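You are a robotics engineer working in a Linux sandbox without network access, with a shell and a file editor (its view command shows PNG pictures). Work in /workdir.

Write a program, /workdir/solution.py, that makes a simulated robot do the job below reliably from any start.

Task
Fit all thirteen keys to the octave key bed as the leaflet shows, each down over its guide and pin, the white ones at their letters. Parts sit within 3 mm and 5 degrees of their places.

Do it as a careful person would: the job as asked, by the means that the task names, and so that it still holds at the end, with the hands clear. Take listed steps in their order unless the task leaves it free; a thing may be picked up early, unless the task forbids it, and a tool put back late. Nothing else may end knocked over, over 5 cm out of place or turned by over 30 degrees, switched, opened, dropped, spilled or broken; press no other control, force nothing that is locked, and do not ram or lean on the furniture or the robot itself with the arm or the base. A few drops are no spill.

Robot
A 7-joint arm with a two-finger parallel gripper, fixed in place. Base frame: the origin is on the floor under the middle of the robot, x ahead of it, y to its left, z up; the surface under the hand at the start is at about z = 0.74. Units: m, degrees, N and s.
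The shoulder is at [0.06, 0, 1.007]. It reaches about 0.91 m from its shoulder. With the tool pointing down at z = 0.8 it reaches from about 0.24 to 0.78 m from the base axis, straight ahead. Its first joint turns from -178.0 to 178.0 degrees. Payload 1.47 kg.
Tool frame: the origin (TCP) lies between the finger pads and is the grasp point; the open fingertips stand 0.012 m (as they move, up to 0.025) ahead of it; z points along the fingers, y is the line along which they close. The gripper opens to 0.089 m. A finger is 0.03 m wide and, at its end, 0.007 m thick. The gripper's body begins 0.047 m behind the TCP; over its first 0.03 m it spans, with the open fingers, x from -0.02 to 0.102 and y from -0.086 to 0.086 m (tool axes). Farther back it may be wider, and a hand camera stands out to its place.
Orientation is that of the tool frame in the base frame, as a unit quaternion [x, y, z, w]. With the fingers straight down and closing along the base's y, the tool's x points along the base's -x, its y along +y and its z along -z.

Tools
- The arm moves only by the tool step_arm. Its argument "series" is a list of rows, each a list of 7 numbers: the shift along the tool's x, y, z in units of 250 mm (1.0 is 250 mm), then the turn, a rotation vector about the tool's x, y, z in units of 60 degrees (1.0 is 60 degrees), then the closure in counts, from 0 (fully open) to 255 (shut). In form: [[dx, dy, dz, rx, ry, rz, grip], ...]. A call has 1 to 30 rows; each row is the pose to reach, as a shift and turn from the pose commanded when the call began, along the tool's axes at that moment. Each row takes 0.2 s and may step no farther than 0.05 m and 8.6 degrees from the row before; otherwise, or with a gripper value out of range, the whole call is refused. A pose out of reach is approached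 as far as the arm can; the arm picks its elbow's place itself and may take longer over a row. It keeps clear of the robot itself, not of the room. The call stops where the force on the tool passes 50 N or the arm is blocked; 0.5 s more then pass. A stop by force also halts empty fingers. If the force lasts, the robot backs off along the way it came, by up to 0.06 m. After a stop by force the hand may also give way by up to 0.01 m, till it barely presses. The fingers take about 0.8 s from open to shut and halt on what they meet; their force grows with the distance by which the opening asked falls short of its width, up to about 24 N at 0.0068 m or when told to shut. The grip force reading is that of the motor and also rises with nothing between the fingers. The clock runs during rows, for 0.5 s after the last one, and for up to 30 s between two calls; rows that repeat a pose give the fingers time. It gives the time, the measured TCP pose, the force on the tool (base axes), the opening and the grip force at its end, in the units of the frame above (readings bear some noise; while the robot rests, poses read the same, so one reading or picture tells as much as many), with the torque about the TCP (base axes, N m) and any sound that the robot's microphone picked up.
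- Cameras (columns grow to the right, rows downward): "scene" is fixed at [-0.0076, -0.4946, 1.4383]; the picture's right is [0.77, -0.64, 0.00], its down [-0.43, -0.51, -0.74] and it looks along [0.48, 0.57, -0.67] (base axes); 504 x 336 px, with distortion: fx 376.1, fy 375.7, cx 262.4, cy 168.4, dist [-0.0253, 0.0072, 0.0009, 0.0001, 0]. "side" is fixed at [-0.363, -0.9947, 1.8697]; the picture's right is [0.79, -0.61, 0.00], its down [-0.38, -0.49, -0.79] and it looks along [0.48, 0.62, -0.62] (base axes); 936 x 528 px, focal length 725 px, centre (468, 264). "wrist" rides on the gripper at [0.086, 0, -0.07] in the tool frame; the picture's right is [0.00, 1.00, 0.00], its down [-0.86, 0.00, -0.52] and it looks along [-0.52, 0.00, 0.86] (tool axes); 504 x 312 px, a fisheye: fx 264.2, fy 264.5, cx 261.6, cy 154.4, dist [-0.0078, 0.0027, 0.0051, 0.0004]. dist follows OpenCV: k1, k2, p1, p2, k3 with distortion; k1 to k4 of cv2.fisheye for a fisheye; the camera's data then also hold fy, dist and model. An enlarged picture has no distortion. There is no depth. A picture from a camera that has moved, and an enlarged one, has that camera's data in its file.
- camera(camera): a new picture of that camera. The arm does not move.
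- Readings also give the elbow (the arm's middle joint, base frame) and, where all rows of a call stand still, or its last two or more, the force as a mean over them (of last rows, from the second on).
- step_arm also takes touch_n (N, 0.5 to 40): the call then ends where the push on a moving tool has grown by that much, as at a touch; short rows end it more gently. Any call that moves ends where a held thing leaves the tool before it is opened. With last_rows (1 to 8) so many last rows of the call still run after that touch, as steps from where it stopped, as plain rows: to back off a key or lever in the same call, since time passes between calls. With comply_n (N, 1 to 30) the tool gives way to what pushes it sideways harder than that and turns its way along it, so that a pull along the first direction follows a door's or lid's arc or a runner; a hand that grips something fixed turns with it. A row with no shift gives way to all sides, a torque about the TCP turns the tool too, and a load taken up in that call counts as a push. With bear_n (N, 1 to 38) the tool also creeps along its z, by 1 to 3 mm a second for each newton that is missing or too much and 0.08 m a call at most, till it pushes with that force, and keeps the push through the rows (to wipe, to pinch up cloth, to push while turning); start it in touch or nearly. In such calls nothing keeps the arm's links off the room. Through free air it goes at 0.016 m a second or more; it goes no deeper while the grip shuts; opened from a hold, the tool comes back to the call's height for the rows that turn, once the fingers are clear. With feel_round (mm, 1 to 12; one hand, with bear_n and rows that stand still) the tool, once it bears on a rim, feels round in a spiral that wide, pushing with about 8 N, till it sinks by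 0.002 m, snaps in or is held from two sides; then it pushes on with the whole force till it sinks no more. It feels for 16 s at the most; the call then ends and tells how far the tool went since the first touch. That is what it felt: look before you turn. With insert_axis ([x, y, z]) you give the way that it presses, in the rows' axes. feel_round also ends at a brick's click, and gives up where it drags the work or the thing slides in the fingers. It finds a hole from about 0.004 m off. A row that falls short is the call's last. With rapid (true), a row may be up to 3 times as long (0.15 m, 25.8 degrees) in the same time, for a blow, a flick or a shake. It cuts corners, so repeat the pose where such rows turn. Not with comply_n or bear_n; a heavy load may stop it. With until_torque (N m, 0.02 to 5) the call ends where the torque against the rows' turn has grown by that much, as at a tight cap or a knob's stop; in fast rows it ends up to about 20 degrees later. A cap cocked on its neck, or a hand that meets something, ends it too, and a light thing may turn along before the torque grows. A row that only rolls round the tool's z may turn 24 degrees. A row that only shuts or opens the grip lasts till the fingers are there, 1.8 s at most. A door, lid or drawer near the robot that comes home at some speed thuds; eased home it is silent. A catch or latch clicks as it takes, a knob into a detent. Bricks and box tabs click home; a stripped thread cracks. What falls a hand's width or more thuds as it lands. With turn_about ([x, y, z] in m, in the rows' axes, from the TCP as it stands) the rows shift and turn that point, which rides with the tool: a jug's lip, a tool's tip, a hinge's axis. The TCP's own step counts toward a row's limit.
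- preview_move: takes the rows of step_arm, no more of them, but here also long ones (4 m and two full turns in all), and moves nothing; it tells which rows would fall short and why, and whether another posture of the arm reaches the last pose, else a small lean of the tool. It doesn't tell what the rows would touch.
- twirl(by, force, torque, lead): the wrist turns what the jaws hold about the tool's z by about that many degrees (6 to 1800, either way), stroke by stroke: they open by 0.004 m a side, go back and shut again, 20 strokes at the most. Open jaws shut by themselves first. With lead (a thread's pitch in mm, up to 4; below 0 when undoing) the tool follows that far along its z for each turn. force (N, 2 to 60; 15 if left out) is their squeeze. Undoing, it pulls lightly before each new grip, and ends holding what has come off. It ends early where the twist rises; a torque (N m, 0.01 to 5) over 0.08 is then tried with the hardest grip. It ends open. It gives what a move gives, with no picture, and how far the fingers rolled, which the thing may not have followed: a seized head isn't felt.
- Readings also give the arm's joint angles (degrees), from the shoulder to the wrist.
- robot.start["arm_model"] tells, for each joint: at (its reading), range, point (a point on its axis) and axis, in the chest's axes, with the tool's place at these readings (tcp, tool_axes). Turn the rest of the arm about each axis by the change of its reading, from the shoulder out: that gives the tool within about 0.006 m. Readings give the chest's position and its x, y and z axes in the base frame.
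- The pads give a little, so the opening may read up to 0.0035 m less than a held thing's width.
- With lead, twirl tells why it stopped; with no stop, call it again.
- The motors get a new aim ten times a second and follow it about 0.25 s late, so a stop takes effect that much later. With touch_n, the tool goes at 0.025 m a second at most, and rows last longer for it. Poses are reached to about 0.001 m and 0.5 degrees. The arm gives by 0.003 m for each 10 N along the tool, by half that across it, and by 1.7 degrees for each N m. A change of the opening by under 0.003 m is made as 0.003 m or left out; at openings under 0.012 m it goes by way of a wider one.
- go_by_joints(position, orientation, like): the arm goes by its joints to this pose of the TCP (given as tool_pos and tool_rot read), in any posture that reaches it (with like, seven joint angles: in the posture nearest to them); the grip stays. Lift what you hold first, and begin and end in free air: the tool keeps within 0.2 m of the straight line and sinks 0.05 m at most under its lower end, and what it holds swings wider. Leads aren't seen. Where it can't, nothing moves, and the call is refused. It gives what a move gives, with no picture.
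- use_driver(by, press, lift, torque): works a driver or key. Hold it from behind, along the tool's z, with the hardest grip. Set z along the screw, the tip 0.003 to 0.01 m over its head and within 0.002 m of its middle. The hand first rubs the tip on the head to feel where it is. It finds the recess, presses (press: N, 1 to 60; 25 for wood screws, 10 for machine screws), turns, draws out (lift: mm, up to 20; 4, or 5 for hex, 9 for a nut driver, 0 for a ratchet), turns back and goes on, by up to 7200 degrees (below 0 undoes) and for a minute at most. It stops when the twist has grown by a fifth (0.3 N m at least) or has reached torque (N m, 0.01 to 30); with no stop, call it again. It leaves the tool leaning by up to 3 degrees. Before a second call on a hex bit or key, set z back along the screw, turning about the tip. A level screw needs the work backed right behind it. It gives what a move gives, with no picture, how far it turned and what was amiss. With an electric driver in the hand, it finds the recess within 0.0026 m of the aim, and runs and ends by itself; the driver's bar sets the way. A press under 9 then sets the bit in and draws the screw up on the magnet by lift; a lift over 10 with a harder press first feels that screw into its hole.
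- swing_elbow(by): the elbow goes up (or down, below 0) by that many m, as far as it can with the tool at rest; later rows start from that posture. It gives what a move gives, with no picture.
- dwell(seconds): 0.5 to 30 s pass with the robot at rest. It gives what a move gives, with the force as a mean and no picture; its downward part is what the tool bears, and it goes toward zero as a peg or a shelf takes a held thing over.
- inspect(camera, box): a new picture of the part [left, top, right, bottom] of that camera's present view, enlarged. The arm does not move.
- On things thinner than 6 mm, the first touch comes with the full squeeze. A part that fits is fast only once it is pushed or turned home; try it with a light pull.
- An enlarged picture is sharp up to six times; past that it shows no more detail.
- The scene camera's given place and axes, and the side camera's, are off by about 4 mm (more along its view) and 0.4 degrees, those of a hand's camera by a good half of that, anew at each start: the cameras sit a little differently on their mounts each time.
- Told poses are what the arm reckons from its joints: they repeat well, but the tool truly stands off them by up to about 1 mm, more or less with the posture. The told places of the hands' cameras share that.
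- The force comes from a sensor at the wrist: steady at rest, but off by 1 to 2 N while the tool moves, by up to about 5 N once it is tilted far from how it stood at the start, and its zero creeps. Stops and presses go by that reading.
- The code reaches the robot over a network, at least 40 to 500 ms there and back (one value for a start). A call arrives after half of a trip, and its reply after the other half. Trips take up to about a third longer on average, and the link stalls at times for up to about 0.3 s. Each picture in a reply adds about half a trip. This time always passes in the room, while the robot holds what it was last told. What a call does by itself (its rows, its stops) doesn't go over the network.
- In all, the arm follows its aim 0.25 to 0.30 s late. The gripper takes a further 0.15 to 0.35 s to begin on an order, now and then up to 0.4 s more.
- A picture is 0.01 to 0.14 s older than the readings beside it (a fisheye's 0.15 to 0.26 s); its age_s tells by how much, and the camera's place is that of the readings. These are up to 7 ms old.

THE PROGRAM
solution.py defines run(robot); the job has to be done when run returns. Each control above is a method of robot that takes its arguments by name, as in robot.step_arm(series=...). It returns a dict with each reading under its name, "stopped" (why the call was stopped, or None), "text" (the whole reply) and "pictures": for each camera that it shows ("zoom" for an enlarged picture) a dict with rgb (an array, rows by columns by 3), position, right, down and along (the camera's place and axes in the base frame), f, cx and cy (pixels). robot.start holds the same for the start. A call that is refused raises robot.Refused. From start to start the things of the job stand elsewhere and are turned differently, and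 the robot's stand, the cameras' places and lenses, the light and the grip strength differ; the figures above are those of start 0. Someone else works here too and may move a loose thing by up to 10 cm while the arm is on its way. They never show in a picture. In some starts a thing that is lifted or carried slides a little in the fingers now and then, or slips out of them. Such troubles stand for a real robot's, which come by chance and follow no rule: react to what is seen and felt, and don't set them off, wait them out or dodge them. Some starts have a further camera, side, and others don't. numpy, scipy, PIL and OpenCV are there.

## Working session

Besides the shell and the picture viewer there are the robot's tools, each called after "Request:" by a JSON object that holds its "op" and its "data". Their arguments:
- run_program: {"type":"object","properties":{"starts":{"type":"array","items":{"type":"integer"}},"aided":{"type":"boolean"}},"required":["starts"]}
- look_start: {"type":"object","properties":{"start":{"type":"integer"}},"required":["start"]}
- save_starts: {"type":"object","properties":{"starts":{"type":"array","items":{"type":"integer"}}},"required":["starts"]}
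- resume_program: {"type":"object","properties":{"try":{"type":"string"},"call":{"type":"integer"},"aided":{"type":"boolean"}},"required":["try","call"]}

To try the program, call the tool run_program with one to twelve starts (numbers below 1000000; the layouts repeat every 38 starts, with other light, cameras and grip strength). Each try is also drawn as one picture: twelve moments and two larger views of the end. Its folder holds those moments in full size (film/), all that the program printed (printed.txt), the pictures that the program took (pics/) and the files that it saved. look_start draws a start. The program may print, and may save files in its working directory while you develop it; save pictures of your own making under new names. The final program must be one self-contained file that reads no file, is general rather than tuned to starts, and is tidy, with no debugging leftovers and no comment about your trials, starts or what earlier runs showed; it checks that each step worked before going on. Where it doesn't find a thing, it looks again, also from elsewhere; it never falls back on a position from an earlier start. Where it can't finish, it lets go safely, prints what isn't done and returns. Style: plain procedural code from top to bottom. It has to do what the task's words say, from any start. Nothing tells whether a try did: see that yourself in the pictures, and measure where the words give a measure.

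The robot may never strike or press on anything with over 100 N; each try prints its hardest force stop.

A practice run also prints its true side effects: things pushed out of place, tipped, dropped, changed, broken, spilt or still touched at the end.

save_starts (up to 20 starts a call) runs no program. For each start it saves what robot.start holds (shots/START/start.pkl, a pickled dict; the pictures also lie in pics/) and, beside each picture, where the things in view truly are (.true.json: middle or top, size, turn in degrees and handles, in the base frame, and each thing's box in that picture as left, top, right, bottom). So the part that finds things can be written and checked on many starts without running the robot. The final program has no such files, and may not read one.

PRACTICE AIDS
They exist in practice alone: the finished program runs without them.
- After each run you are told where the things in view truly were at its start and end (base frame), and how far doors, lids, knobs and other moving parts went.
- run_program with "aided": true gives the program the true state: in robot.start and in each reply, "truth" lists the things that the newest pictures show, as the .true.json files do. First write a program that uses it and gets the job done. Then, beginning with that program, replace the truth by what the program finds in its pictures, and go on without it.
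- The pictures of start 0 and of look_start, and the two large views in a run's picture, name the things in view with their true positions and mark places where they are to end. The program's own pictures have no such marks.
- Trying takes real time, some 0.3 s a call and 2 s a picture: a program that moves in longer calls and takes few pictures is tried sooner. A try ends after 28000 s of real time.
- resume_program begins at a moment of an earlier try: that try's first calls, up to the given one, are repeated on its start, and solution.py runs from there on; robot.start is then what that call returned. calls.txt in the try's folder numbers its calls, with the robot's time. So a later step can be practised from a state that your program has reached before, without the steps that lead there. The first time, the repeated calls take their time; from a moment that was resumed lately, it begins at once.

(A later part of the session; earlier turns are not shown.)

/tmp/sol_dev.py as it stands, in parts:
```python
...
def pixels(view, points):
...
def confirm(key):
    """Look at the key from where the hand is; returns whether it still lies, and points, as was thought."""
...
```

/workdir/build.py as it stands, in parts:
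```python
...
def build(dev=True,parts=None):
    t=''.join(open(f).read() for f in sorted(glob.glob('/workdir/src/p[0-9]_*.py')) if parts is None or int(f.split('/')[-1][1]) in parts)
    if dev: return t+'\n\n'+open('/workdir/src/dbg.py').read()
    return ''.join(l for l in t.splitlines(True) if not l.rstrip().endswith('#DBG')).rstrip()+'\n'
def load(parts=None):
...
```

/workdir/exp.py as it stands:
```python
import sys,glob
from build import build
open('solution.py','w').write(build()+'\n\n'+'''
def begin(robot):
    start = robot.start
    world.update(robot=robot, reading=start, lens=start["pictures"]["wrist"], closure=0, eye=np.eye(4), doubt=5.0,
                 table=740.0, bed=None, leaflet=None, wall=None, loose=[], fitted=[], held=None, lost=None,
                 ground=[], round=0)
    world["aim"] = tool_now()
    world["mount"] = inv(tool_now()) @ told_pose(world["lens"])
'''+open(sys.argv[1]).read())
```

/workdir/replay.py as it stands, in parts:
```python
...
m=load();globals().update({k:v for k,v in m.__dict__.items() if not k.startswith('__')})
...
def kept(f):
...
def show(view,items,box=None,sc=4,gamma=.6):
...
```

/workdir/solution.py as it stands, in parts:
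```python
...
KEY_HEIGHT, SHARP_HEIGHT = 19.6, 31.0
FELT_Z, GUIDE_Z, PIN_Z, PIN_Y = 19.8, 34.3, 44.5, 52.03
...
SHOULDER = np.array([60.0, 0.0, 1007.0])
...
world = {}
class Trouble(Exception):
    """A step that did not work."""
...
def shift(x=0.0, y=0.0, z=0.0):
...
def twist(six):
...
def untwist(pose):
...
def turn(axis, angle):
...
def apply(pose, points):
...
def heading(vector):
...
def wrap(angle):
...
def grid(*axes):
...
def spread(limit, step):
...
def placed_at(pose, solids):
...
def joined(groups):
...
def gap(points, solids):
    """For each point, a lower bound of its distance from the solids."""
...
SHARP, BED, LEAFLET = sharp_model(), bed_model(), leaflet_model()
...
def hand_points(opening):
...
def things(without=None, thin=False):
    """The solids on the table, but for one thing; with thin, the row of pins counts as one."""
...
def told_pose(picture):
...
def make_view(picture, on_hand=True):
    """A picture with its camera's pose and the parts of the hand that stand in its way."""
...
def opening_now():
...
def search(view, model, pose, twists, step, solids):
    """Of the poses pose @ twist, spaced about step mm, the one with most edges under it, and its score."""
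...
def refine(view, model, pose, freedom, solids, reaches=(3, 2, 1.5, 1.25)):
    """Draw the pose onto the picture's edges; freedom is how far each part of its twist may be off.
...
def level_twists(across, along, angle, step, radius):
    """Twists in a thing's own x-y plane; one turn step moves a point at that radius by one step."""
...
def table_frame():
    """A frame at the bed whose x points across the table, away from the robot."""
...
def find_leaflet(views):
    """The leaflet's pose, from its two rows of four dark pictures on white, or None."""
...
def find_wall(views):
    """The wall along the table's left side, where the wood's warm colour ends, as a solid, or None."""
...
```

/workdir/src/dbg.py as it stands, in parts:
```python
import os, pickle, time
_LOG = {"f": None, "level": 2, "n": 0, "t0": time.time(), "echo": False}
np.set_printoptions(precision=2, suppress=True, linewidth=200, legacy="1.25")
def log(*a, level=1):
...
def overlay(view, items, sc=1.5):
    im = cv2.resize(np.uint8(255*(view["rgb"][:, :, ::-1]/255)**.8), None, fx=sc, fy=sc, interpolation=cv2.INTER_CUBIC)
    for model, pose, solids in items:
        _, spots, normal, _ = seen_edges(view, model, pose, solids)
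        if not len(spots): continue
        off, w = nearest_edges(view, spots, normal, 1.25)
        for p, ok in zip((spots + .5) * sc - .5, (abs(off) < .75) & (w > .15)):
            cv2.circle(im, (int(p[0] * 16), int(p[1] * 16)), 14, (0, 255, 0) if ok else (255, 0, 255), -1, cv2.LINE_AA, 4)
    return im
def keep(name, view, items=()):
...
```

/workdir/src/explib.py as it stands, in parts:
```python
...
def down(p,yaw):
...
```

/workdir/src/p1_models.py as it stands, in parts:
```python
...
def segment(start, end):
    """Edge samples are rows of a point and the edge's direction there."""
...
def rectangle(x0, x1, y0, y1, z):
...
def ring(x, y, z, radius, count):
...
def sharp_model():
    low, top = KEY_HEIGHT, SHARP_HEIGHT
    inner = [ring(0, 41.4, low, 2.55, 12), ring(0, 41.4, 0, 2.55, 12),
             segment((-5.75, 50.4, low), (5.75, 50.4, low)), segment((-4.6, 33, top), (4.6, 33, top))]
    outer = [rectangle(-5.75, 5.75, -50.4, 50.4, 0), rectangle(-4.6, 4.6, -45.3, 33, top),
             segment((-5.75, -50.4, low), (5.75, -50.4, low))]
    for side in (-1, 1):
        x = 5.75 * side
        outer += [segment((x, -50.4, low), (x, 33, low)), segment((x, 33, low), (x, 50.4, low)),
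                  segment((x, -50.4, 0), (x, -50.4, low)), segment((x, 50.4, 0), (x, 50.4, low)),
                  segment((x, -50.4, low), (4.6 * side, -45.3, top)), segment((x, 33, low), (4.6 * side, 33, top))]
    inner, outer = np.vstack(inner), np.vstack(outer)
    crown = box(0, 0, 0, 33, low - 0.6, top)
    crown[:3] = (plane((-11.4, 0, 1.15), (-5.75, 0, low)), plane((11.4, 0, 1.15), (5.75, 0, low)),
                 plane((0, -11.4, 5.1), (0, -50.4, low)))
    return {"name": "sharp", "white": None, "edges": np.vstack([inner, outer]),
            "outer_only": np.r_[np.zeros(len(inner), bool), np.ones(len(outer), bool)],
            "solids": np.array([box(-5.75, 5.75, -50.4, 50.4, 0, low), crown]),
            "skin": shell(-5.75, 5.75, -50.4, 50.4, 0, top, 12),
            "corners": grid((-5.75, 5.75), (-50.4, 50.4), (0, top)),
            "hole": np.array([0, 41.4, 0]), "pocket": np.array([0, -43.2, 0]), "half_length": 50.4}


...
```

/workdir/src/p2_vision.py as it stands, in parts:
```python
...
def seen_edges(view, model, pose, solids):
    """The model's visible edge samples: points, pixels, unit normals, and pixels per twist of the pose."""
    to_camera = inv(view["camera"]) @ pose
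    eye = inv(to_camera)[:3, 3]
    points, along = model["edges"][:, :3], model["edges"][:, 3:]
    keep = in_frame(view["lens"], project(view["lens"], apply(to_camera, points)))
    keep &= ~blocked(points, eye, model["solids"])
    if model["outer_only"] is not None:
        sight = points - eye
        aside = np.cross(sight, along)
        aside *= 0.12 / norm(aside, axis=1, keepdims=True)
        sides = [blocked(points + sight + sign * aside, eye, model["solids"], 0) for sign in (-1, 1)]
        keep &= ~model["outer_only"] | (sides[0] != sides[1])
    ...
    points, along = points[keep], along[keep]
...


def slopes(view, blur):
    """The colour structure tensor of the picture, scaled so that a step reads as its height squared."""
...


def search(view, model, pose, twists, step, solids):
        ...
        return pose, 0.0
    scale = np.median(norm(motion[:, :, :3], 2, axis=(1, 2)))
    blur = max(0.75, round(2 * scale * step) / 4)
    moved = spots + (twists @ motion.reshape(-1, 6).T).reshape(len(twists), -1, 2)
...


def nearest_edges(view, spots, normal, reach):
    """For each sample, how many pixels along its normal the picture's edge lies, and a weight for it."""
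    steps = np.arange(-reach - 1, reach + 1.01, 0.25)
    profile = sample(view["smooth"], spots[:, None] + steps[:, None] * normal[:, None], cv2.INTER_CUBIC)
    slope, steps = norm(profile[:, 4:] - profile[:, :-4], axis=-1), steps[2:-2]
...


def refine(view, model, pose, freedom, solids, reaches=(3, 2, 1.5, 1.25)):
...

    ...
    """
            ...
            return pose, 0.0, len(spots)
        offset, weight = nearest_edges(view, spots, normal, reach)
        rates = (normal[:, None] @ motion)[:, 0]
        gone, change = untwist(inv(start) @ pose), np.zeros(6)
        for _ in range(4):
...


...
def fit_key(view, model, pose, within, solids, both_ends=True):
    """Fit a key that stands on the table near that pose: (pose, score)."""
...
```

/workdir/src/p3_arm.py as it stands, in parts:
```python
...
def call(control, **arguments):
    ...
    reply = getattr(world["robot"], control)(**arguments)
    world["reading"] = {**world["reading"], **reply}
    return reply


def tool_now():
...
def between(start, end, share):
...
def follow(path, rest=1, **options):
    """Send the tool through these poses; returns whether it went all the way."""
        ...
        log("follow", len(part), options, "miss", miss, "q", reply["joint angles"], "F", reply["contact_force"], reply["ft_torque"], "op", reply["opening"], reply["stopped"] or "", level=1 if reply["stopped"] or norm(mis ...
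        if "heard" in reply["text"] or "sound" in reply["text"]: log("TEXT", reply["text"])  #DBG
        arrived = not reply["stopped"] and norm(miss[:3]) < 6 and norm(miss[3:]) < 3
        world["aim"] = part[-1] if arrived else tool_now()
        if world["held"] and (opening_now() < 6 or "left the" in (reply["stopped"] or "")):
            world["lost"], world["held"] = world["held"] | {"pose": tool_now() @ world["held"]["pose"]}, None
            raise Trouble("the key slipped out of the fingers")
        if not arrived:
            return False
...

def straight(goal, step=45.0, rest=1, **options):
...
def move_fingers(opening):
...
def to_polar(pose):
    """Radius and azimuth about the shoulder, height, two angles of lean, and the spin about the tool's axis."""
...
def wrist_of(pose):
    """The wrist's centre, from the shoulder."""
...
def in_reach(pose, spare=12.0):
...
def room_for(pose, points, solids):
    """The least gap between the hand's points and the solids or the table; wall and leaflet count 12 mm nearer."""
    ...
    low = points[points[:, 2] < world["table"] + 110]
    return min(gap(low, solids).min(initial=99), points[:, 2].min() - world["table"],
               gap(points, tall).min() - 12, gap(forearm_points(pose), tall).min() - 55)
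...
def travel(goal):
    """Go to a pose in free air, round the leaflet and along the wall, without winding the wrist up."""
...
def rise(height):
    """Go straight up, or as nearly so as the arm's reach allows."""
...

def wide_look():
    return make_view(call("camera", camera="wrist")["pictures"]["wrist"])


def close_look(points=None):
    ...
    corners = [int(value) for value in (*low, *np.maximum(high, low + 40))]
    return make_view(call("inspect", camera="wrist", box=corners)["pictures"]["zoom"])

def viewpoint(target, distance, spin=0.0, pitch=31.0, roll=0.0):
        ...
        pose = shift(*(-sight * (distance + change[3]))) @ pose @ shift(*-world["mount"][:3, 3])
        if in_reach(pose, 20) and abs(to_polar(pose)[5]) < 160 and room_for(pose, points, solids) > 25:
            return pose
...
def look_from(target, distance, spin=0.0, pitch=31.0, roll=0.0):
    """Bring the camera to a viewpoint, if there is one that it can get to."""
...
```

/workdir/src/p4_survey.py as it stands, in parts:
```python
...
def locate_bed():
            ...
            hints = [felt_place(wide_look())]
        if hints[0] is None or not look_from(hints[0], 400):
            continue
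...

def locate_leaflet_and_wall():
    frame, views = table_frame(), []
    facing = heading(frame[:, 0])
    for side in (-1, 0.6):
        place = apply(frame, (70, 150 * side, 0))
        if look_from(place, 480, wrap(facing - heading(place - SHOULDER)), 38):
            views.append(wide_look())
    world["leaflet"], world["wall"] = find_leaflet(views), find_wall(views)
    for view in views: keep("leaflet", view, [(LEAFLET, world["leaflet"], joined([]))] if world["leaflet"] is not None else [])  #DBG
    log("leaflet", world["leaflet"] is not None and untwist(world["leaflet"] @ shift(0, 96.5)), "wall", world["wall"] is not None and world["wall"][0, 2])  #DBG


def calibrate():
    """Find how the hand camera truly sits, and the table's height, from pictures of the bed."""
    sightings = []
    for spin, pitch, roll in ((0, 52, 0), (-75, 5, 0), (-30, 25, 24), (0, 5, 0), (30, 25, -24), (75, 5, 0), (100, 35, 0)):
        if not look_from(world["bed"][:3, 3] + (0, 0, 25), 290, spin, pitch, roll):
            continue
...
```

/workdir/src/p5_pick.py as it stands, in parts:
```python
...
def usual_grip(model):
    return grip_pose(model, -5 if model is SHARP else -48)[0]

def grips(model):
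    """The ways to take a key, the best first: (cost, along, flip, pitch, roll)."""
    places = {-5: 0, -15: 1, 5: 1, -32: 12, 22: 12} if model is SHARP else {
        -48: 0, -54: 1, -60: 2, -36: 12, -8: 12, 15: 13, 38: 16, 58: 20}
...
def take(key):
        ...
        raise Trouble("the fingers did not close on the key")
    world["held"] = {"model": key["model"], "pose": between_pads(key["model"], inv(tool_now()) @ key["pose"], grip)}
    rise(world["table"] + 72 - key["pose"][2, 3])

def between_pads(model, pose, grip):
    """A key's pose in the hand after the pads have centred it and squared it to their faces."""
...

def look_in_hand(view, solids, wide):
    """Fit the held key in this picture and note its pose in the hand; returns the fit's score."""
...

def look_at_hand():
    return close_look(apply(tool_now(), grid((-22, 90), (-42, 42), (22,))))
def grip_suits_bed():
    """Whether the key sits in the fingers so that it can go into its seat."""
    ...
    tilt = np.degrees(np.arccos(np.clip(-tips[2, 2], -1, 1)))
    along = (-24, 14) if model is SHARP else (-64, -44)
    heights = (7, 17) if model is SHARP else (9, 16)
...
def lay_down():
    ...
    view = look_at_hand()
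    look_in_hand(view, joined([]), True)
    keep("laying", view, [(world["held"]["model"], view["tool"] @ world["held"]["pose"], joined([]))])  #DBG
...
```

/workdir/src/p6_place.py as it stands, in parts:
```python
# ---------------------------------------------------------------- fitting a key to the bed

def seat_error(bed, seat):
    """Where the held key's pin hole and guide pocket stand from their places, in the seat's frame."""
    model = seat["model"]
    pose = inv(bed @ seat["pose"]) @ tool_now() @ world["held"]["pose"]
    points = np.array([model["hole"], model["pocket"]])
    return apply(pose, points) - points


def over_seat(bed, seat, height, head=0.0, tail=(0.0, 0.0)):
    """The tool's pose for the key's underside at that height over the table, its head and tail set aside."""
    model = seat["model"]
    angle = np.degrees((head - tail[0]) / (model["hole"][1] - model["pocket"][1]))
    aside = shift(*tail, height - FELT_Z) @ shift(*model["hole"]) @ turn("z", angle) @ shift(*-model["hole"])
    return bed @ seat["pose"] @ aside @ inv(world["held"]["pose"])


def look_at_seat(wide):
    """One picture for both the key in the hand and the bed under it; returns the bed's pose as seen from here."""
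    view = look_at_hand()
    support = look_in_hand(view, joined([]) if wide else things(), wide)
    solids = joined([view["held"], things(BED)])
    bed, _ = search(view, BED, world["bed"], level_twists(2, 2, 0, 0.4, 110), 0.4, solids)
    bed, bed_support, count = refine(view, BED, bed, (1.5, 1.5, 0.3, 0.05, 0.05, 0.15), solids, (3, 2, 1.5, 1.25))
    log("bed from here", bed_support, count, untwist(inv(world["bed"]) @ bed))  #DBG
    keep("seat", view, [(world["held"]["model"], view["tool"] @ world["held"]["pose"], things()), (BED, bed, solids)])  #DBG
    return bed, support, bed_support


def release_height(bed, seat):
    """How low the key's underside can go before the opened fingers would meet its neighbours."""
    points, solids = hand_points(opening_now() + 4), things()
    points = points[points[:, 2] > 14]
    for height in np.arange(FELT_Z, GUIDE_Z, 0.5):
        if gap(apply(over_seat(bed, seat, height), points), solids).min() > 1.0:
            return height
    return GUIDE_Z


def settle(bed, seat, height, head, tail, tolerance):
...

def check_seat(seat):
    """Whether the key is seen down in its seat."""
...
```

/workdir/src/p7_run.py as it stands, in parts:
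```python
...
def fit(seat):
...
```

```bash
cd /workdir
python3 - <<'E'
p='/workdir/src/p3_arm.py';t=open(p).read()
t=t.replace('''        world["aim"] = part[-1] if arrived else tool_now()
''','''        world["aim"] = part[-1] if arrived else tool_now()
        if "as much as was asked" in (reply["stopped"] or ""):
            way = (part[-1] - start)[:3, 3]
            world["aim"] = between(start, part[-1], (tool_now() - start)[:3, 3] @ way / (way @ way + 1e-9))
''')
t=t.replace('''points[:, 2].min() - world["table"],''','''points[:, 2].min() - world["table"] - world["headroom"],''')
t=t.replace('''def wide_look():
    return make_view(call("camera", camera="wrist")["pictures"]["wrist"])
''','''def hand_view(picture):
    """The tool's readings are noisy, so the camera's told place on the hand is a mean over the pictures."""
    world["mounts"].append(untwist(inv(tool_now()) @ told_pose(picture)))
    if len(world["mounts"]) < 25:
        world["mount"] = twist(np.mean(world["mounts"], 0))
    return make_view(picture)


def wide_look():
    return hand_view(call("camera", camera="wrist")["pictures"]["wrist"])
''')
t=t.replace('''return make_view(call("inspect", camera="wrist", box=corners)["pictures"]["zoom"])''','''return hand_view(call("inspect", camera="wrist", box=corners)["pictures"]["zoom"])''')
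t=t.replace('''        if in_reach(pose, 20) and abs(to_polar(pose)[5]) < 160 and room_for(pose, points, solids) > 25:''','''        if (in_reach(pose, 20) and norm(wrist_of(pose)) > 185 and abs(to_polar(pose)[5]) < 160
                and room_for(pose, points, solids) > 25):''')
t=t.replace('''        if "heard" in reply["text"] or "sound" in reply["text"]: log("TEXT", reply["text"])  #DBG
''','''        if set(reply) - _LOG["keys"]: log("TEXT", set(reply) - _LOG["keys"], reply["text"]); _LOG["keys"] |= set(reply) - {"sound", "heard"}  #DBG
''')
open(p,'w').write(t)

p='/workdir/src/dbg.py';t=open(p).read()
t=t.replace('"echo": False}','"echo": False, "keys": set()}')
open(p,'w').write(t)

p='/workdir/src/p4_survey.py';t=open(p).read()
a=t.index('def locate_leaflet_and_wall');b=t.index('def calibrate')
t=t[:a]+'''def locate_leaflet_and_wall():
    """Until the leaflet is found, the hand stays higher than its top."""
    frame, views = table_frame(), []
    for ahead, aside in ((190, -150), (190, 110), (260, 0), (90, 0)):
        place = apply(frame, (ahead, aside, 0))
        if look_from(place, 500, wrap(heading(frame[:, 0]) - heading(place - SHOULDER)), 42):
            views.append(wide_look())
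        if len(views) > 1:
            world["leaflet"], world["wall"] = find_leaflet(views), find_wall(views)
        if world["leaflet"] is not None:
            break
    world["headroom"] = 0.0
    for view in views: keep("leaflet", view, [(LEAFLET, world["leaflet"], joined([]))] if world["leaflet"] is not None else [])  #DBG
    log("leaflet", world["leaflet"] is not None and untwist(world["leaflet"] @ shift(0, 96.5)), "wall", world["wall"] is not None and world["wall"][0, 2])  #DBG


'''+t[b:]
t=t.replace("not look_from(hints[0], 400)","not look_from(hints[0], 440)")
open(p,'w').write(t)

p='/workdir/src/p5_pick.py';t=open(p).read()
t=t.replace("-5 if model is SHARP else -48","-18 if model is SHARP else -48")
t=t.replace("{-5: 0, -15: 1, 5: 1, -32: 12, 22: 12}","{-18: 0, -27: 1, -8: 1, 3: 3, -36: 12, 22: 12}")
t=t.replace("along = (-24, 14) if model","along = (-32, 10) if model")
t=t.replace('''    world["held"] = {"model": key["model"], "pose": between_pads(key["model"], inv(tool_now()) @ key["pose"], grip)}''','''    in_hand = inv(between(world["aim"], tool_now(), 0.6)) @ key["pose"]
    world["held"] = {"model": key["model"], "pose": between_pads(in_hand, grip)}''').replace("def between_pads(model, pose, grip)","def between_pads(pose, grip)")
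a=t.index('def look_in_hand');b=t.index('def look_at_hand')
t=t[:a]+'''def look_in_hand(view, solids):
    """Fit the held key in this picture and note its pose in the hand; returns the fit's score.

    One picture tells little about depth, so the known depth and pitch are kept unless the key has slid.
    """
    held = world["held"]
    model, start = held["model"], view["tool"] @ held["pose"]
    pose, support, count = refine(view, model, start, (0.5, 0.7, 0.08, 0.06, 0.2, 0.5), solids, (5, 4, 3, 2, 1.5, 1.25))
    loose = [refine(view, model, pose, (0.5, 3, 2, 3, 0.2, 0.5), solids, (3, 2, 1.5, 1.25))]
    log("in hand", model["name"], support, count, untwist(inv(start) @ pose), "free", loose[0][1], untwist(inv(pose) @ loose[0][0]))  #DBG
    if support < max(0.6, loose[0][1] - 0.2) or abs(untwist(inv(start) @ pose)[1]) > 1.0:
        pivot = apply(inv(held["pose"]), (0, 0, 20))
        for angle in (0, -4, 4, -8, 8, -13, 13):
            guess = start @ shift(*pivot) @ turn("x", angle) @ shift(*-pivot)
            twists = grid(spread(0.6, 0.6), spread(9, 1), spread(6, 1), spread(2, 1), (0,), (0,))
            guess, _ = search(view, model, guess, twists, 0.9, solids)
            loose.append(refine(view, model, guess, (0.5, 3, 2, 3, 0.2, 0.5), solids, (5, 4, 3, 2, 1.5, 1.25)))
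        pose, support, _ = max(loose, key=lambda fit: fit[1])
        log("SLID", [round(fit[1], 2) for fit in loose], untwist(inv(start) @ pose))  #DBG
    if support > 0.55:
        held["pose"] = inv(view["tool"]) @ pose
        view["held"] = placed_at(pose, model["solids"])
    return support


'''+t[b:]
t=t.replace("look_in_hand(view, joined([]), True)","look_in_hand(view, joined([]))")
open(p,'w').write(t)

p='/workdir/src/p6_place.py';t=open(p).read()
a=t.index('def check_seat')
t='''# ---------------------------------------------------------------- fitting a key to the bed

HOVER_Z = FELT_Z + SHARP_HEIGHT + 7
PIN_SEARCH = [(0, 0)] + [(radius * np.sin(angle), radius * np.cos(angle))
                         for radius, count in ((0.9, 6), (1.7, 10))
                         for angle in np.arange(count) * 2 * np.pi / count]


def over_seat(job):
    """The tool's pose for the key's underside at the job's height, with its head and tail set aside."""
    model, (across, along) = job["seat"]["model"], job["tail"]
    angle = np.degrees((job["head"] - across) / (model["hole"][1] - model["pocket"][1]))
    aside = (shift(across, along, job["height"] - FELT_Z) @ shift(*model["hole"]) @ turn("z", angle)
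             @ shift(*-model["hole"]))
    return job["bed"] @ job["seat"]["pose"] @ aside @ inv(world["held"]["pose"])


def hole_and_pocket(job, tool):
    """How far the held key's pin hole and guide pocket stand beside their places, and their heights."""
    model = job["seat"]["model"]
    points = np.array([model["hole"], model["pocket"]])
    return apply(inv(job["bed"] @ job["seat"]["pose"]) @ tool @ world["held"]["pose"], points) - points + (0, 0, FELT_Z)


def wrench(job):
    """Force and torque on the tool in the bed's axes, less what they were in free air."""
    axes, reading = job["bed"][:3, :3].T, world["reading"]
    return np.r_[axes @ reading["contact_force"], axes @ reading["ft_torque"]] - job["zero"]


def move_key(job, **changes):
    """Bring the key gently to a new height or offset; returns whether it got there without a touch."""
    job.update(changes)
    arrived = straight(over_seat(job), 2.5, 2, touch_n=3)
    log("   key", job["height"], np.array(job["tail"], float), job["head"], "is", hole_and_pocket(job, tool_now()).ravel(), "W", wrench(job), "" if arrived else "TOUCH")  #DBG
    return arrived


def look_at_seat(job):
    """One picture for both the key in the hand and the bed under it; returns the two fits' scores."""
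    view = look_at_hand()
    key_seen = look_in_hand(view, things())
    solids = joined([view["held"], things(BED)])
    bed, _ = search(view, BED, world["bed"], level_twists(2, 2, 0, 0.4, 110), 0.4, solids)
    bed, bed_seen, count = refine(view, BED, bed, (1.5, 1.5, 0.3, 0.05, 0.05, 0.15), solids, (3, 2, 1.5, 1.25))
    log("bed from here", bed_seen, count, untwist(inv(world["bed"]) @ bed), "aim", untwist(inv(world["aim"]) @ view["tool"]))  #DBG
    keep("seat", view, [(world["held"]["model"], view["tool"] @ world["held"]["pose"], things()), (BED, bed, solids)])  #DBG
    job["bed"], job["seen"] = bed, hole_and_pocket(job | {"bed": bed}, view["tool"])
    world["aim"] = between(world["aim"], view["tool"], 0.6)
    return key_seen, bed_seen


def release_height(job):
    """How low the key's underside can go before the opened fingers would meet its neighbours."""
    points, solids = hand_points(opening_now() + 4), things()
    points = points[points[:, 2] > 14]
    for height in np.arange(FELT_Z + 0.7, GUIDE_Z, 0.5):
        if gap(apply(over_seat(job | {"height": height}), points), solids).min() > 1.0:
            return height
    return GUIDE_Z


def line_up(job, height):
    """Come down to a height over the pin, and nudge the key until it stands as it should."""
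    move_key(job, height=height)
    for _ in range(3):
        hole, pocket = hole_and_pocket(job, tool_now())
        if max(norm(hole[:2] - job["tail"]), abs(pocket[0] - job["head"])) < 0.75:
            return
        world["aim"] = between(world["aim"], tool_now(), 0.4)
        move_key(job)


def rests_on_pin(job):
    return wrench(job)[3] > 0.055


def find_pin(job):
    """Let the tail down onto its pin and, while it rests on the tip, feel round for the hole."""
    job["height"] = PIN_Z - 1.8
    for tail in PIN_SEARCH:
        move_key(job, tail=np.array(tail, float))
        if not rests_on_pin(job) and job["height"] > PIN_Z - 3:
            move_key(job, height=PIN_Z - 3.5)
        if not rests_on_pin(job):
            return True
    return False


def pass_down(job, height, heads):
    """Lower the key along its pin, trying its head at these offsets; returns whether it got down."""
    above = job["height"]
    for head in heads:
        job["tail"] = job["tail"] + np.clip(0.2 * wrench(job)[:2], -0.6, 0.6)
        if abs(head - job["head"]) > 0.2 or job["height"] != above:
            move_key(job, height=above, head=head)
        if move_key(job, height=height) and wrench(job)[2] < 2:
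            return True
    return False


def lower_key(job):
    """Lower the key over its pin, past its neighbour and over its guide; returns whether it went in."""
    beside = job["seat"]["model"]["white"] not in (None, 0)
    job.update(tail=np.zeros(2), head=0.6 * beside)
    line_up(job, PIN_Z + 2.5)
    job["zero"] = job["zero"] + wrench(job)
    if not find_pin(job):
        return False
    if beside and not pass_down(job, GUIDE_Z + 1.8, (0.6, 1.4, 2.2, 0)):
        return False
    if not pass_down(job, GUIDE_Z - 2.5, (0, 0.8, -0.8, 1.5, -1.5)):
        return False
    job["tail"] = job["tail"] + np.clip(0.2 * wrench(job)[:2], -0.6, 0.6)
    move_key(job, height=release_height(job))
    look_at_seat(job)
    log("before letting go", job["seen"].ravel())  #DBG
    return job["seen"][0, 2] < PIN_Z - 7 and job["seen"][1, 2] < GUIDE_Z - 2


def seat_key(seat):
    """Put the held key into its seat and let go of it."""
    job = {"seat": seat, "bed": world["bed"], "height": HOVER_Z + 10, "head": 0.0, "tail": np.zeros(2),
           "zero": np.zeros(6)}
    travel(over_seat(job))
    for _ in range(3):
        job.update(height=HOVER_Z)
        straight(over_seat(job), 10, 2)
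        key_seen, bed_seen = look_at_seat(job)
        if key_seen < 0.55 or not grip_suits_bed():
            raise Trouble("the key sits badly in the fingers")
        if bed_seen < 0.5:
            raise Trouble("the bed is not where it was")
        job.update(height=HOVER_Z - 4, head=0.0, tail=np.zeros(2))
        straight(over_seat(job))
        if lower_key(job):
            break
    else:
        rise(45)
        raise Trouble("the key does not go into its seat")
    world["held"] = None
    move_fingers(opening_now() + 4.5)
    rise(55)
    world["fitted"].append(seat)


'''+t[a:]
open(p,'w').write(t)

p='/workdir/src/p7_run.py';t=open(p).read()
t=t.replace("ground=[], round=0)","ground=[], round=0, mounts=[], headroom=275.0)")
t=t.replace('''    world["mount"] = inv(tool_now()) @ told_pose(world["lens"])
''','''    hand_view(world["lens"])
''')
open(p,'w').write(t)
E
sed -i 's/ground=\[\], round=0)/ground=[], round=0, mounts=[], headroom=0.0)/' exp.py
cat > lg.sh <<'E'
#!/bin/bash
# lg.sh RUN [pattern-to-keep]: compact log
grep -v -e '] follow.*op [0-9.]* $' -e '] bar' -e '] kept' -e ']   miss' -e '] travel' -e 'leaflet fit' -e 'calibration view' /workdir/runs/$1/log.txt | sed 's/np.float64//g; s/  */ /g; s/\[ /[/g' | cut -c1-${2:-200}
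E
chmod +x lg.sh; python3 build.py
```

```text
1472 lines
```

Request:
{"op": "run_program", "data": {"starts": [5]}}

```text
start 5: the program crashed; ended at 95 s after 45 calls; force stops 0; side effects: oct sharp0 is still touched; picture: runs/011_start5/film.png
truly, at the start (base frame, m): octave key bed middle [0.498, 0.022, 0.762], turned -88.0 degrees; low c note key middle [0.308, -0.1, 0.75], turned 180.0 degrees; d note key middle [0.322, 0.071, 0.75], turned -173.0 degrees; e note key middle [0.557, -0.132, 0.75], turned -100.0 degrees; f note key middle [0.371, -0.246, 0.75], turned -95.0 degrees; g note key middle [0.491, 0.213, 0.75], turned -91.0 degrees; a note key middle [0.565, -0.236, 0.75], turned -83.0 degrees; b note key middle [0.428, 0.342, 0.75], turned -92.0 degrees; high c note key middle [0.637, 0.305, 0.75], turned -86.0 degrees; sharp key middle [0.549, 0.26, 0.755], turned -95.0 degrees; sharp key middle [0.345, 0.277, 0.755], turned 127.0 degrees; sharp key middle [0.578, -0.189, 0.755], turned -95.0 degrees; sharp key middle [0.64, -0.306, 0.755], turned -116.0 degrees; sharp key middle [0.359, -0.201, 0.755], turned -90.0 degrees; key module leaflet middle [0.812, 0.014, 0.873], turned -81.0 degrees
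truly, at the end (base frame, m): octave key bed middle [0.498, 0.022, 0.762], turned -88.0 degrees; low c note key middle [0.308, -0.1, 0.75], turned 180.0 degrees; d note key middle [0.322, 0.071, 0.75], turned -173.0 degrees; e note key middle [0.557, -0.132, 0.75], turned -100.0 degrees; f note key middle [0.371, -0.246, 0.75], turned -95.0 degrees; g note key middle [0.491, 0.213, 0.75], turned -91.0 degrees; a note key middle [0.565, -0.236, 0.75], turned -83.0 degrees; b note key middle [0.428, 0.342, 0.75], turned -92.0 degrees; high c note key middle [0.637, 0.305, 0.75], turned -86.0 degrees; sharp key middle [0.401, -0.14, 0.827], turned -112.0 degrees; sharp key middle [0.345, 0.277, 0.755], turned 127.0 degrees; sharp key middle [0.578, -0.189, 0.755], turned -95.0 degrees; sharp key middle [0.64, -0.306, 0.755], turned -116.0 degrees; sharp key middle [0.359, -0.201, 0.755], turned -90.0 degrees; key module leaflet middle [0.812, 0.014, 0.873], turned -81.0 degrees
Traceback (most recent call last):
  File "solution.py", line 1411, in fit
    seat_key(seat)
    ~~~~~~~~^^^^^^
  File "solution.py", line 1362, in seat_key
    raise Trouble("the key sits badly in the fingers")
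<run_path>.Trouble: the key sits badly in the fingers

During handling of the above exception, another exception occurred:

Traceback (most recent call last):
  File "solution.py", line 1435, in run
    if not fit(seat):
           ~~~^^^^^^
  File "solution.py", line 1417, in fit
    lay_down()
    ~~~~~~~~^^
  File "solution.py", line 1224, in lay_down
    raise Trouble("something lies where the key was to be laid")
<run_path>.Trouble: something lies where the key was to be laid
```

```bash
cd /workdir && ./lg.sh 011_start5 400; cd runs/011_start5/dbg;  python3 /workdir/mont.py /workdir/tmp/m.png 3 500 $(ls *.jpg | tail -3)
```

```text
[1.9|1] TEXT {'ft_torque', 'gripper_force', 'tool_pos', 'opening', "joints allow a turn about the tool's z of", 'contact_force', 'stopped', 'chest axes', 'text', 'elbow', 'pictures', 't', 'joint angles', 'tool_rot', 'chest position'} t: 1.9
tool_pos: [0.4541, 0.0873, 1.1198]
tool_rot: [0.0, 1.0, 0.0, 0.0]
contact_force: [0.0, 0.1, 0.2]
ft_torque: [-0.02, 0.0, 0.0]
opening: 0.0888
gripper_force: 0.0
joint angles: [95.9, -37.2, -57.0, 104.1, -30.8, 97.2, -139.1]
elbow: [0.12, -0.1488, 1.2581]
joints allow a turn about the tool's z of: [340.0, -70.0]
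chest position: [-0.0, 0.0001, 1.0071]
chest axes: [[1.0, 0.0, 0.0], [0.0, 1.0, 0.0], [0.0, 0.0, 1.0]]
[8.8|2] TEXT {'mean force'} t: 8.8
tool_pos: [0.4039, 0.0224, 1.0935]
tool_rot: [0.963, 0.035, 0.267, -0.01]
contact_force: [-0.2, -0.2, 0.0]
mean force: [-0.14, -0.02, 0.07]
ft_torque: [0.02, -0.01, 0.01]
opening: 0.0888
gripper_force: 0.0
joint angles: [29.8, -54.7, -17.9, 147.5, -24.4, 56.4, 19.5]
elbow: [-0.1141, -0.1189, 1.2169]
joints allow a turn about the tool's z of: [200.0, -230.0]
chest position: [-0.0, 0.0001, 1.0071]
chest axes: [[1.0, 0.0, 0.0], [0.0, 1.0, 0.0], [0.0, 0.0, 1.0]]
[8.8|3] find bed [0.95, 0.3, 0.34, 0.31]
[15.9|7] leaflet score 1.50
[15.9|7] wall score 0.47
[15.9|7] leaflet [811.35 15.77 739.05 -0.14 0.11 -80.87] wall [-0. -1. 0. 437.81]
[43.5|21] eye [0.63 -2.09 -5.16 -0.06 0.01 0.04] bed [498.37 21.82 739.84 -0.08 0.04 -87.95] rms [0.36 0.18 0.27 0.28 0.36 0.23 0.26]
[49.2|23] keys [('F', 0.97, 372, -247, -95), ('low C', 0.92, 309, -100, 180)]
[53.3|25] keys [('E', 0.97, 557, -132, -100), ('A', 0.96, 565, -236, -83), ('sharp', 0.79, 640, -307, -116), ('sharp', 0.63, 494, -83, 95)]
[58.1|27] keys [('high C', 0.76, 637, 305, -86), ('G', 0.76, 491, 213, -91), ('sharp', 0.85, 549, 260, -96)]
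[62.2|29] keys [('B', 0.83, 429, 341, -92), ('G', 0.93, 491, 212, -92), ('sharp', 0.82, 550, 259, -95), ('sharp', 0.81, 345, 276, 128)]
[65.7|31] keys [('F', 0.9, 371, -247, -95), ('D', 0.96, 323, 71, -173), ('low C', 0.89, 308, -100, 180), ('sharp', 0.74, 358, -201, -91), ('sharp', 0.62, 389, 76, 2)]
[65.7|31] ===== C sharp
[65.7|31] grip sharp 0.00 [-0. -18. 38.17 127.28 127.28 0. ] 21.50
[73.4|33] confirm sharp [0.66, 0.48] [0.4 0.48 -0.45 0.04 -0.02 0.43]
[80.5|36] gripped 11.50 11.50 28.10 [-0.28 -0.3 -0.69 0.14 0.07 0.08]
[86.0|40] in hand sharp 0.59 71 [0.09 -0.16 -0.03 -0.03 -0.01 -0.13] free 0.73 [-0.12 -0.48 -3.19 1.24 -0.06 -0.39]
[86.0|40] SLID [0.73, 0.74, 0.71, 0.75, 0.72, 0.71, 0.8, 0.46] [0.31 -5.49 4.83 -13.39 -0.02 -0.1 ]
[86.0|40] bed from here 0.91 116 [-0.05 0.72 0. -0.01 -0.01 -0.17] aim [0.8 0.12 -0.05 0.2 0.25 0.14]
[86.0|40] TROUBLE C sharp the key sits badly in the fingers
[86.0|40] lay down at [398.37 -138.18 739.84 -0. -0. -112.21]
[89.3|42] in hand sharp 0.63 71 [-0.11 -0.35 0. -0.02 -0. 0.17] free 0.65 [0.03 -0.04 0.54 -0.22 0. 0.01]
[93.1|44] follow 5 {'touch_n': 2.5} miss [3.92 -0.12 -16.2 0.17 -0.13 -0.2 ] q [2.0, -5.4, -27.7, 165.1, -13.6, 6.5, 9.5] F [-0.1, 0.2, -0.1] [-0.03, -0.01, 0.0] op 0.01 stopped in row 3: the force on the tool changed by as much as was asked; the commanded pose now lies on the row's line, as far along as the tool got
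[93.1|44] TEXT {'stopped in row 3'} t: 93.1
tool_pos: [0.3802, -0.1304, 0.7839]
tool_rot: [0.975, -0.19, 0.114, 0.021]
contact_force: [-0.1, 0.2, -0.1]
ft_torque: [-0.03, -0.01, 0.0]
opening: 0.0115
gripper_force: 27.6
joint angles: [2.0, -5.4, -27.7, 165.1, -13.6, 6.5, 9.5]
elbow: [0.08, -0.0239, 1.303]
joints allow a turn about the tool's z of: [180.0, -230.0]
chest position: [-0.0, 0.0001, 1.0071]
chest axes: [[1.0, 0.0, 0.0], [0.0, 1.0, 0.0], [0.0, 0.0, 1.0]]
stopped in row 3: the force on the tool changed by as much as was asked; the commanded pose now lies on the row's line, as far along as the tool got
[93.1|44] laid [-0.26 -0.02 14.12 -0.13 0.12 0.24]
```

View /workdir/tmp/m.png

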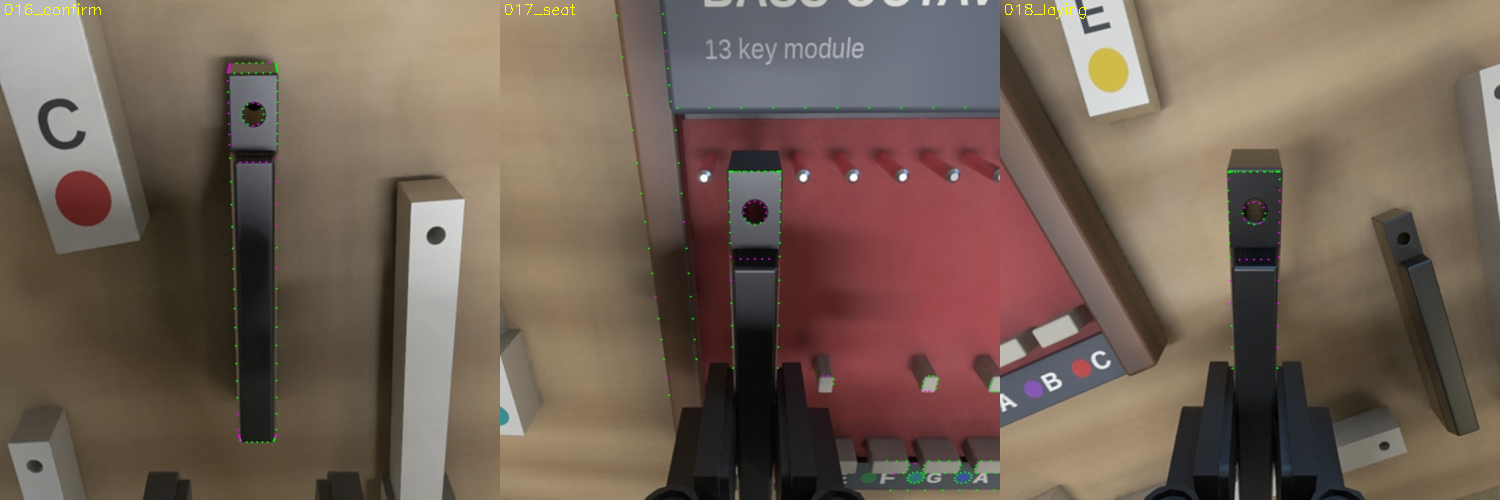

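```bash
cd /workdir && cat > /tmp/t4.py <<'E'
from replay import *
ims=[]
v,it=kept('runs/011_start5/dbg/016_confirm.pkl');P=it[0][1]
c=pixels(v,apply(P,[(0,38,20)]))[0].astype(int);ims.append(show(v,[(SHARP,P,joined([]))],(c[0]-40,c[1]-70,c[0]+40,c[1]+80),6))
v,it=kept('runs/011_start5/dbg/017_seat.pkl');P=it[0][1]@inv(twist([0.31,-5.49,4.83,-13.39,-0.02,-0.1]))@twist([0.09,-0.16,-0.03,-0.03,-0.01,-0.13])
c=pixels(v,apply(P,[(0,41,20)]))[0].astype(int);ims.append(show(v,[(SHARP,P,joined([]))],(c[0]-40,c[1]-70,c[0]+40,c[1]+80),6))
v,it=kept('runs/009_start5/dbg/019_confirm.pkl');P=it[0][1]
c=pixels(v,apply(P,[(0,38,20)]))[0].astype(int);ims.append(show(v,[(SHARP,P,joined([]))],(c[0]-40,c[1]-70,c[0]+40,c[1]+80),6))
cv2.imwrite('tmp/m.png',np.hstack(ims))
for r in ('005','006','007'): print([(l['name'],round(l['pic']['f'])) for l in pickle.load(open(f'runs/{r}_start5/log.pkl','rb'))])
E
python3 - < /tmp/t4.py
```

```text
[('bed0', 477), ('bedq0', 985), ('bedq1', 1010), ('bedq2', 887), ('bedq3', 924), ('bed1', 382), ('bed2', 320), ('bed3', 326), ('bed4', 340), ('bed5', 335), ('bed6', 467), ('bed7', 350), ('bed8', 318), ('bed9', 449), ('side', 264), ('pins', 1175), ('guides', 769), ('sguides', 1400), ('a note key0_0', 608), ('a note key0_-90', 455), ('a note key0_-150', 527), ('sharp key3_0', 874), ('sharp key4_0', 874), ('sharp key4_-90', 656), ('sharp key4_-150', 728)]
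[('fing0', 264), ('fing150', 264), ('fing190', 264), ('fing220', 264), ('fing255', 264), ('f note keygripped', 264), ('f note keyheld', 264), ('f note keyheldzoom', 348), ('sharp keygripped', 264), ('sharp keyheld', 264), ('sharp keyheldzoom', 348)]
[('low c note key_0', 545), ('low c note key_1', 554), ('d note key_0', 545), ('d note key_1', 550), ('e note key_0', 545), ('e note key_1', 556), ('f note key_0', 542), ('f note key_1', 553), ('g note key_0', 545), ('g note key_1', 553), ('b note key_0', 545), ('b note key_1', 554), ('high c note key_0', 542), ('high c note key_1', 553), ('f note keyunder00', 880), ('f note keyunder01', 1707), ('f note keyunder10', 944), ('f note keyunder11', 1685), ('sharp keyunder00', 1089), ('sharp keyunder01', 1730), ('sharp keyunder10', 1146), ('sharp keyunder11', 1642)]
```

View /workdir/tmp/m.png

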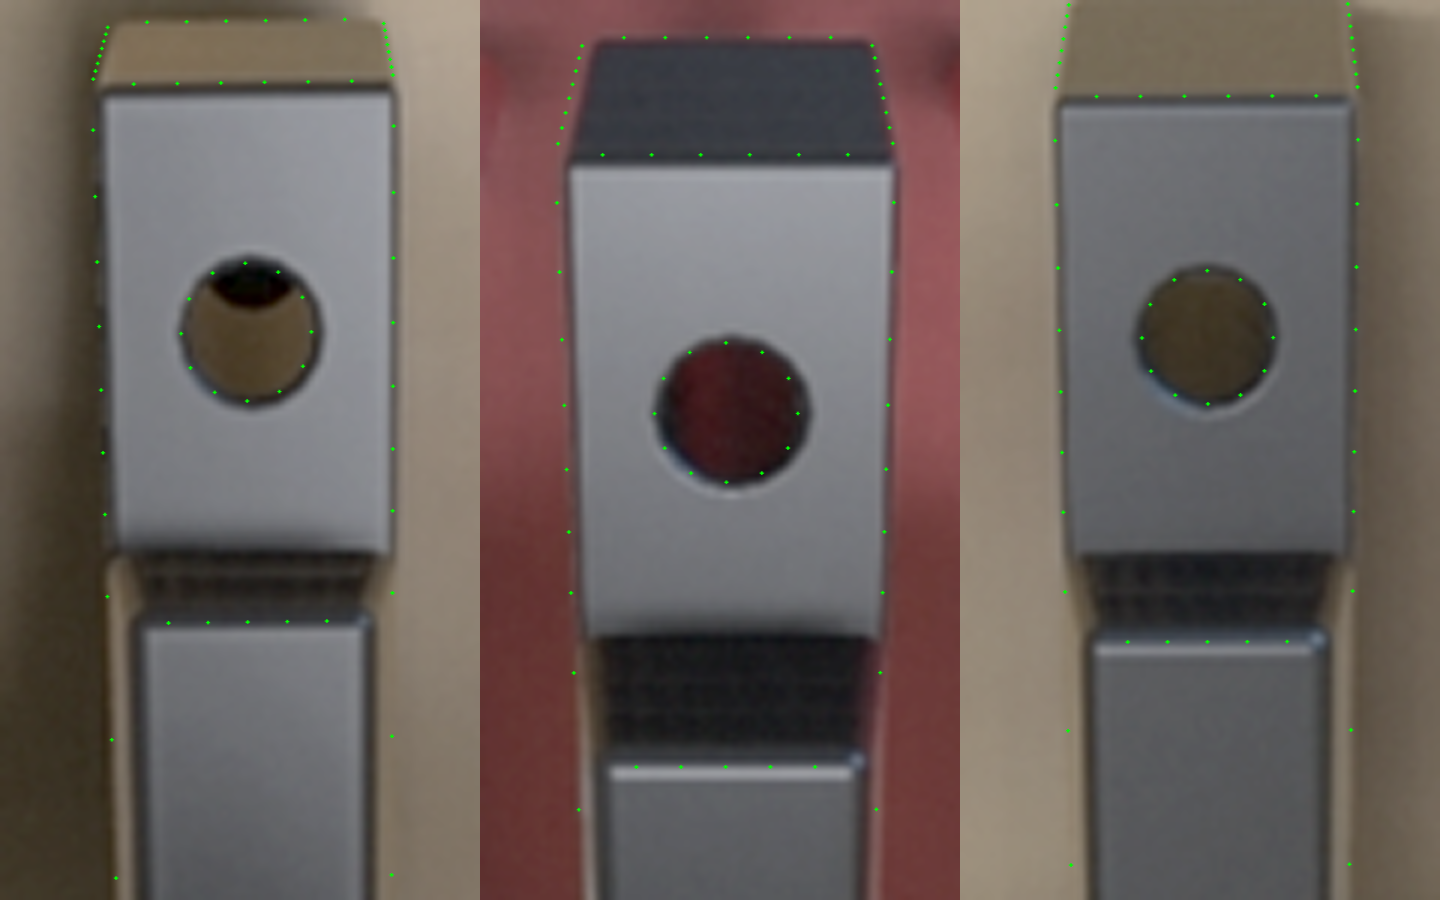

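```bash
cd /workdir && python3 - <<'E'
p='/workdir/src/p1_models.py';t=open(p).read()
a=t.index('    inner = [ring(0, 41.4, low');b=t.index('    inner, outer = np.vstack(inner)')
t=t[:a]+'''    inner = [ring(0, 41.4, low, 2.78, 14), ring(0, 41.4, 0, 2.78, 14),
             rectangle(-5.55, 5.55, 33.1, 50.25, low), rectangle(-4.4, 4.4, -45.3, 32.9, top)]
    outer = [rectangle(-5.7, 5.7, -50.35, 50.35, 0), segment((-5.7, -50.35, low), (5.7, -50.35, low))]
    for side in (-1, 1):
        x = 5.7 * side
        outer += [segment((x, -50.4, low), (x, 33, low))[::2], segment((x, 33, low), (4.5 * side, 33, top))[::2],
                  segment((x, -50.35, 0), (x, -50.35, low))[::2], segment((x, 50.35, 0), (x, 50.35, low))[::2],
                  segment((x, -50.35, low), (4.5 * side, -45.3, top))[::2]]
'''+t[b:]
open(p,'w').write(t)
p='/workdir/src/p2_vision.py';t=open(p).read()
t=t.replace("aside *= 0.12 /","aside *= 0.2 /")
t=t.replace('''        offset, weight = nearest_edges(view, spots, normal, reach)
        rates = (normal[:, None] @ motion)[:, 0]
''','''        unit = max(1.0, 0.38 * pixels_per_mm(motion))
        offset, weight = nearest_edges(view, spots, normal, reach * unit)
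        offset, rates = offset / unit, (normal[:, None] @ motion)[:, 0] / unit
''')
t=t.replace('''    scale = np.median(norm(motion[:, :, :3], 2, axis=(1, 2)))
    blur = max(0.75, round(2 * scale * step) / 4)''','''    blur = max(0.75, round(2 * pixels_per_mm(motion) * step) / 4)''')
t=t.replace('''def slopes(view, blur):''','''def pixels_per_mm(motion):
    return np.median(norm(motion[:, :, :3], axis=(1, 2))) / np.sqrt(2)


def slopes(view, blur):''')
t=t.replace("    steps = np.arange(-reach - 1, reach + 1.01, 0.25)\n","    steps = spread(reach + 1, 0.25)\n")
open(p,'w').write(t)
p='/workdir/src/p3_arm.py';t=open(p).read()
t=t.replace('''    world["reading"] = {**world["reading"], **reply}
''','''    if "tool_pos" in reply:
        world["reading"] = reply
''')
t=t.replace('''log("TEXT", set(reply) - _LOG["keys"], reply["text"]); _LOG["keys"] |= set(reply) - {"sound", "heard"}''','''log("TEXT", {k: reply[k] for k in set(reply) - _LOG["keys"]})''')
open(p,'w').write(t)
p='/workdir/src/dbg.py';t=open(p).read()
t=t.replace('"keys": set()}','''"keys": {'ft_torque', 'gripper_force', 'tool_pos', 'opening', "joints allow a turn about the tool's z of", 'contact_force', 'stopped', 'chest axes', 'text', 'elbow', 'pictures', 't', 'joint angles', 'tool_rot', 'chest position', 'mean force', 'truth'} | {f"stopped in row {i}" for i in range(31)}}''')
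t=t.replace("_, spots, normal, _ = seen_edges(view, model, pose, solids)","_, spots, normal, mo = seen_edges(view, model, pose, solids)").replace("off, w = nearest_edges(view, spots, normal, 1.25)","u = max(1, .38 * pixels_per_mm(mo)); off, w = nearest_edges(view, spots, normal, 1.25 * u); off /= u")
open(p,'w').write(t)
p='/workdir/src/p6_place.py';t=open(p).read()
t=t.replace('''axes @ reading["contact_force"], axes''','''axes @ reading.get("mean force", reading["contact_force"]), axes''')
open(p,'w').write(t)
E
cat > /tmp/t4.py <<'E'
from replay import *
for f in sorted(glob.glob('runs/0[01][19]_start5/dbg/*confirm.pkl')):
    v,it=kept(f);P=it[0][1]
    fits=[fit_key(v,SHARP,P@turn('z',w),8,it[0][2],False) for w in (0,180)]
    print(f[5:8],f[-15:],[round(x[1],2) for x in fits],untwist(inv(P)@fits[0][0]),fits[0][0][2,3]-world['table'])
for f,tw in (('009_start5/dbg/020',[0.46,-1.69,-2.57,1.03,0,0]),('009_start5/dbg/030',[0.51,-1.47,-3.03,1.22,0,0]),('011_start5/dbg/017',[0.31,-5.49,4.83,-13.39,-0.02,-0.1])):
    v,it=kept(f'runs/{f}_seat.pkl');P=it[0][1]@inv(twist(tw))
    if '009' in f: P=P@shift(.2,-.6)
    world['held']['pose']=inv(v['tool'])@P
    look_in_hand(v,joined([]))
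    world['held']['pose']=inv(v['tool'])@P@twist([0,2,2,3,0,0])
    look_in_hand(v,joined([]));print(untwist(inv(P)@v['tool']@world['held']['pose']))
E
python3 - < /tmp/t4.py
```

```text
009 019_confirm.pkl [0.76, 0.55] [-0.   -0.04 -0.06  0.   -0.03  0.15] -0.9483474682937185
009 026_confirm.pkl [0.72, 0.59] [-0.02 -0.13 -0.16  0.03 -0.01  0.23] -0.6840295735217978
009 029_confirm.pkl [0.71, 0.68] [-0.13  0.14  0.16 -0.02 -0.01 -0.05] -0.4882128206834295
009 037_confirm.pkl [0.71, 0.67] [-0.05 -0.12 -0.14  0.01  0.01 -0.3 ] -0.611000508265306
009 043_confirm.pkl [0.71, 0.59] [-0.05 -0.11 -0.13  0.    0.01 -0.29] -0.6415183877880963
009 047_confirm.pkl [0.78, 0.61] [-0.07  0.11  0.11  0.    0.01 -0.28] -0.6006427305831039
011 016_confirm.pkl [0.75, 0.63] [-0.11 -0.03 -0.07  0.03 -0.01 -0.29] -0.5519785744984347
in hand sharp 0.76 83 [ 0.12 -0.57  0.01  0.01  0.   -0.24] free 0.81 [-0.01  0.3   0.52  0.18 -0.01 -0.06]
in hand sharp 0.45 84 [ 0.14  0.32 -0.01 -0.01 -0.   -0.34] free 0.77 [-0.06 -2.6  -1.14 -2.86 -0.01 -0.01]
SLID [0.77, 0.74, 0.74, 0.72, 0.84, 0.69, 0.81, 0.68] [ 0.15 -2.26 -0.85 -3.06 -0.01 -0.24]
[ 0.15 -0.21  1.03 -0.06 -0.   -0.24]
in hand sharp 0.76 86 [ 0.09 -0.29  0.01  0.01  0.01 -0.4 ] free 0.76 [-0.02  0.24  0.05  0.4  -0.   -0.04]
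in hand sharp 0.49 84 [ 0.21  0.59 -0.01 -0.01 -0.02 -0.48] free 0.74 [-0.08 -2.63 -1.45 -2.69 -0.01  0.07]
SLID [0.74, 0.71, 0.73, 0.77, 0.73, 0.71, 0.71, 0.79] [ 0.05 -2.37 -3.19 -1.96 -0.02 -0.46]
[ 0.05 -0.2  -1.31  1.04 -0.   -0.46]
in hand sharp 0.81 93 [ 0.12 -0.19 -0.02 -0.01 -0.   -0.35] free 0.83 [-0.02 -0.28 -1.47  0.35 -0.04 -0.04]
in hand sharp 0.56 95 [ 0.29  0.38 -0.01 -0.01  0.04 -0.01] free 0.80 [-0.05 -3.   -3.29 -2.65 -0.03 -0.2 ]
SLID [0.8, 0.77, 0.84, 0.79, 0.84, 0.85, 0.75, 0.5] [ 0.13 -2.66 -3.84 -2.36 -0.02 -0.35]
[ 0.13 -0.46 -1.97  0.64 -0.01 -0.35]
```

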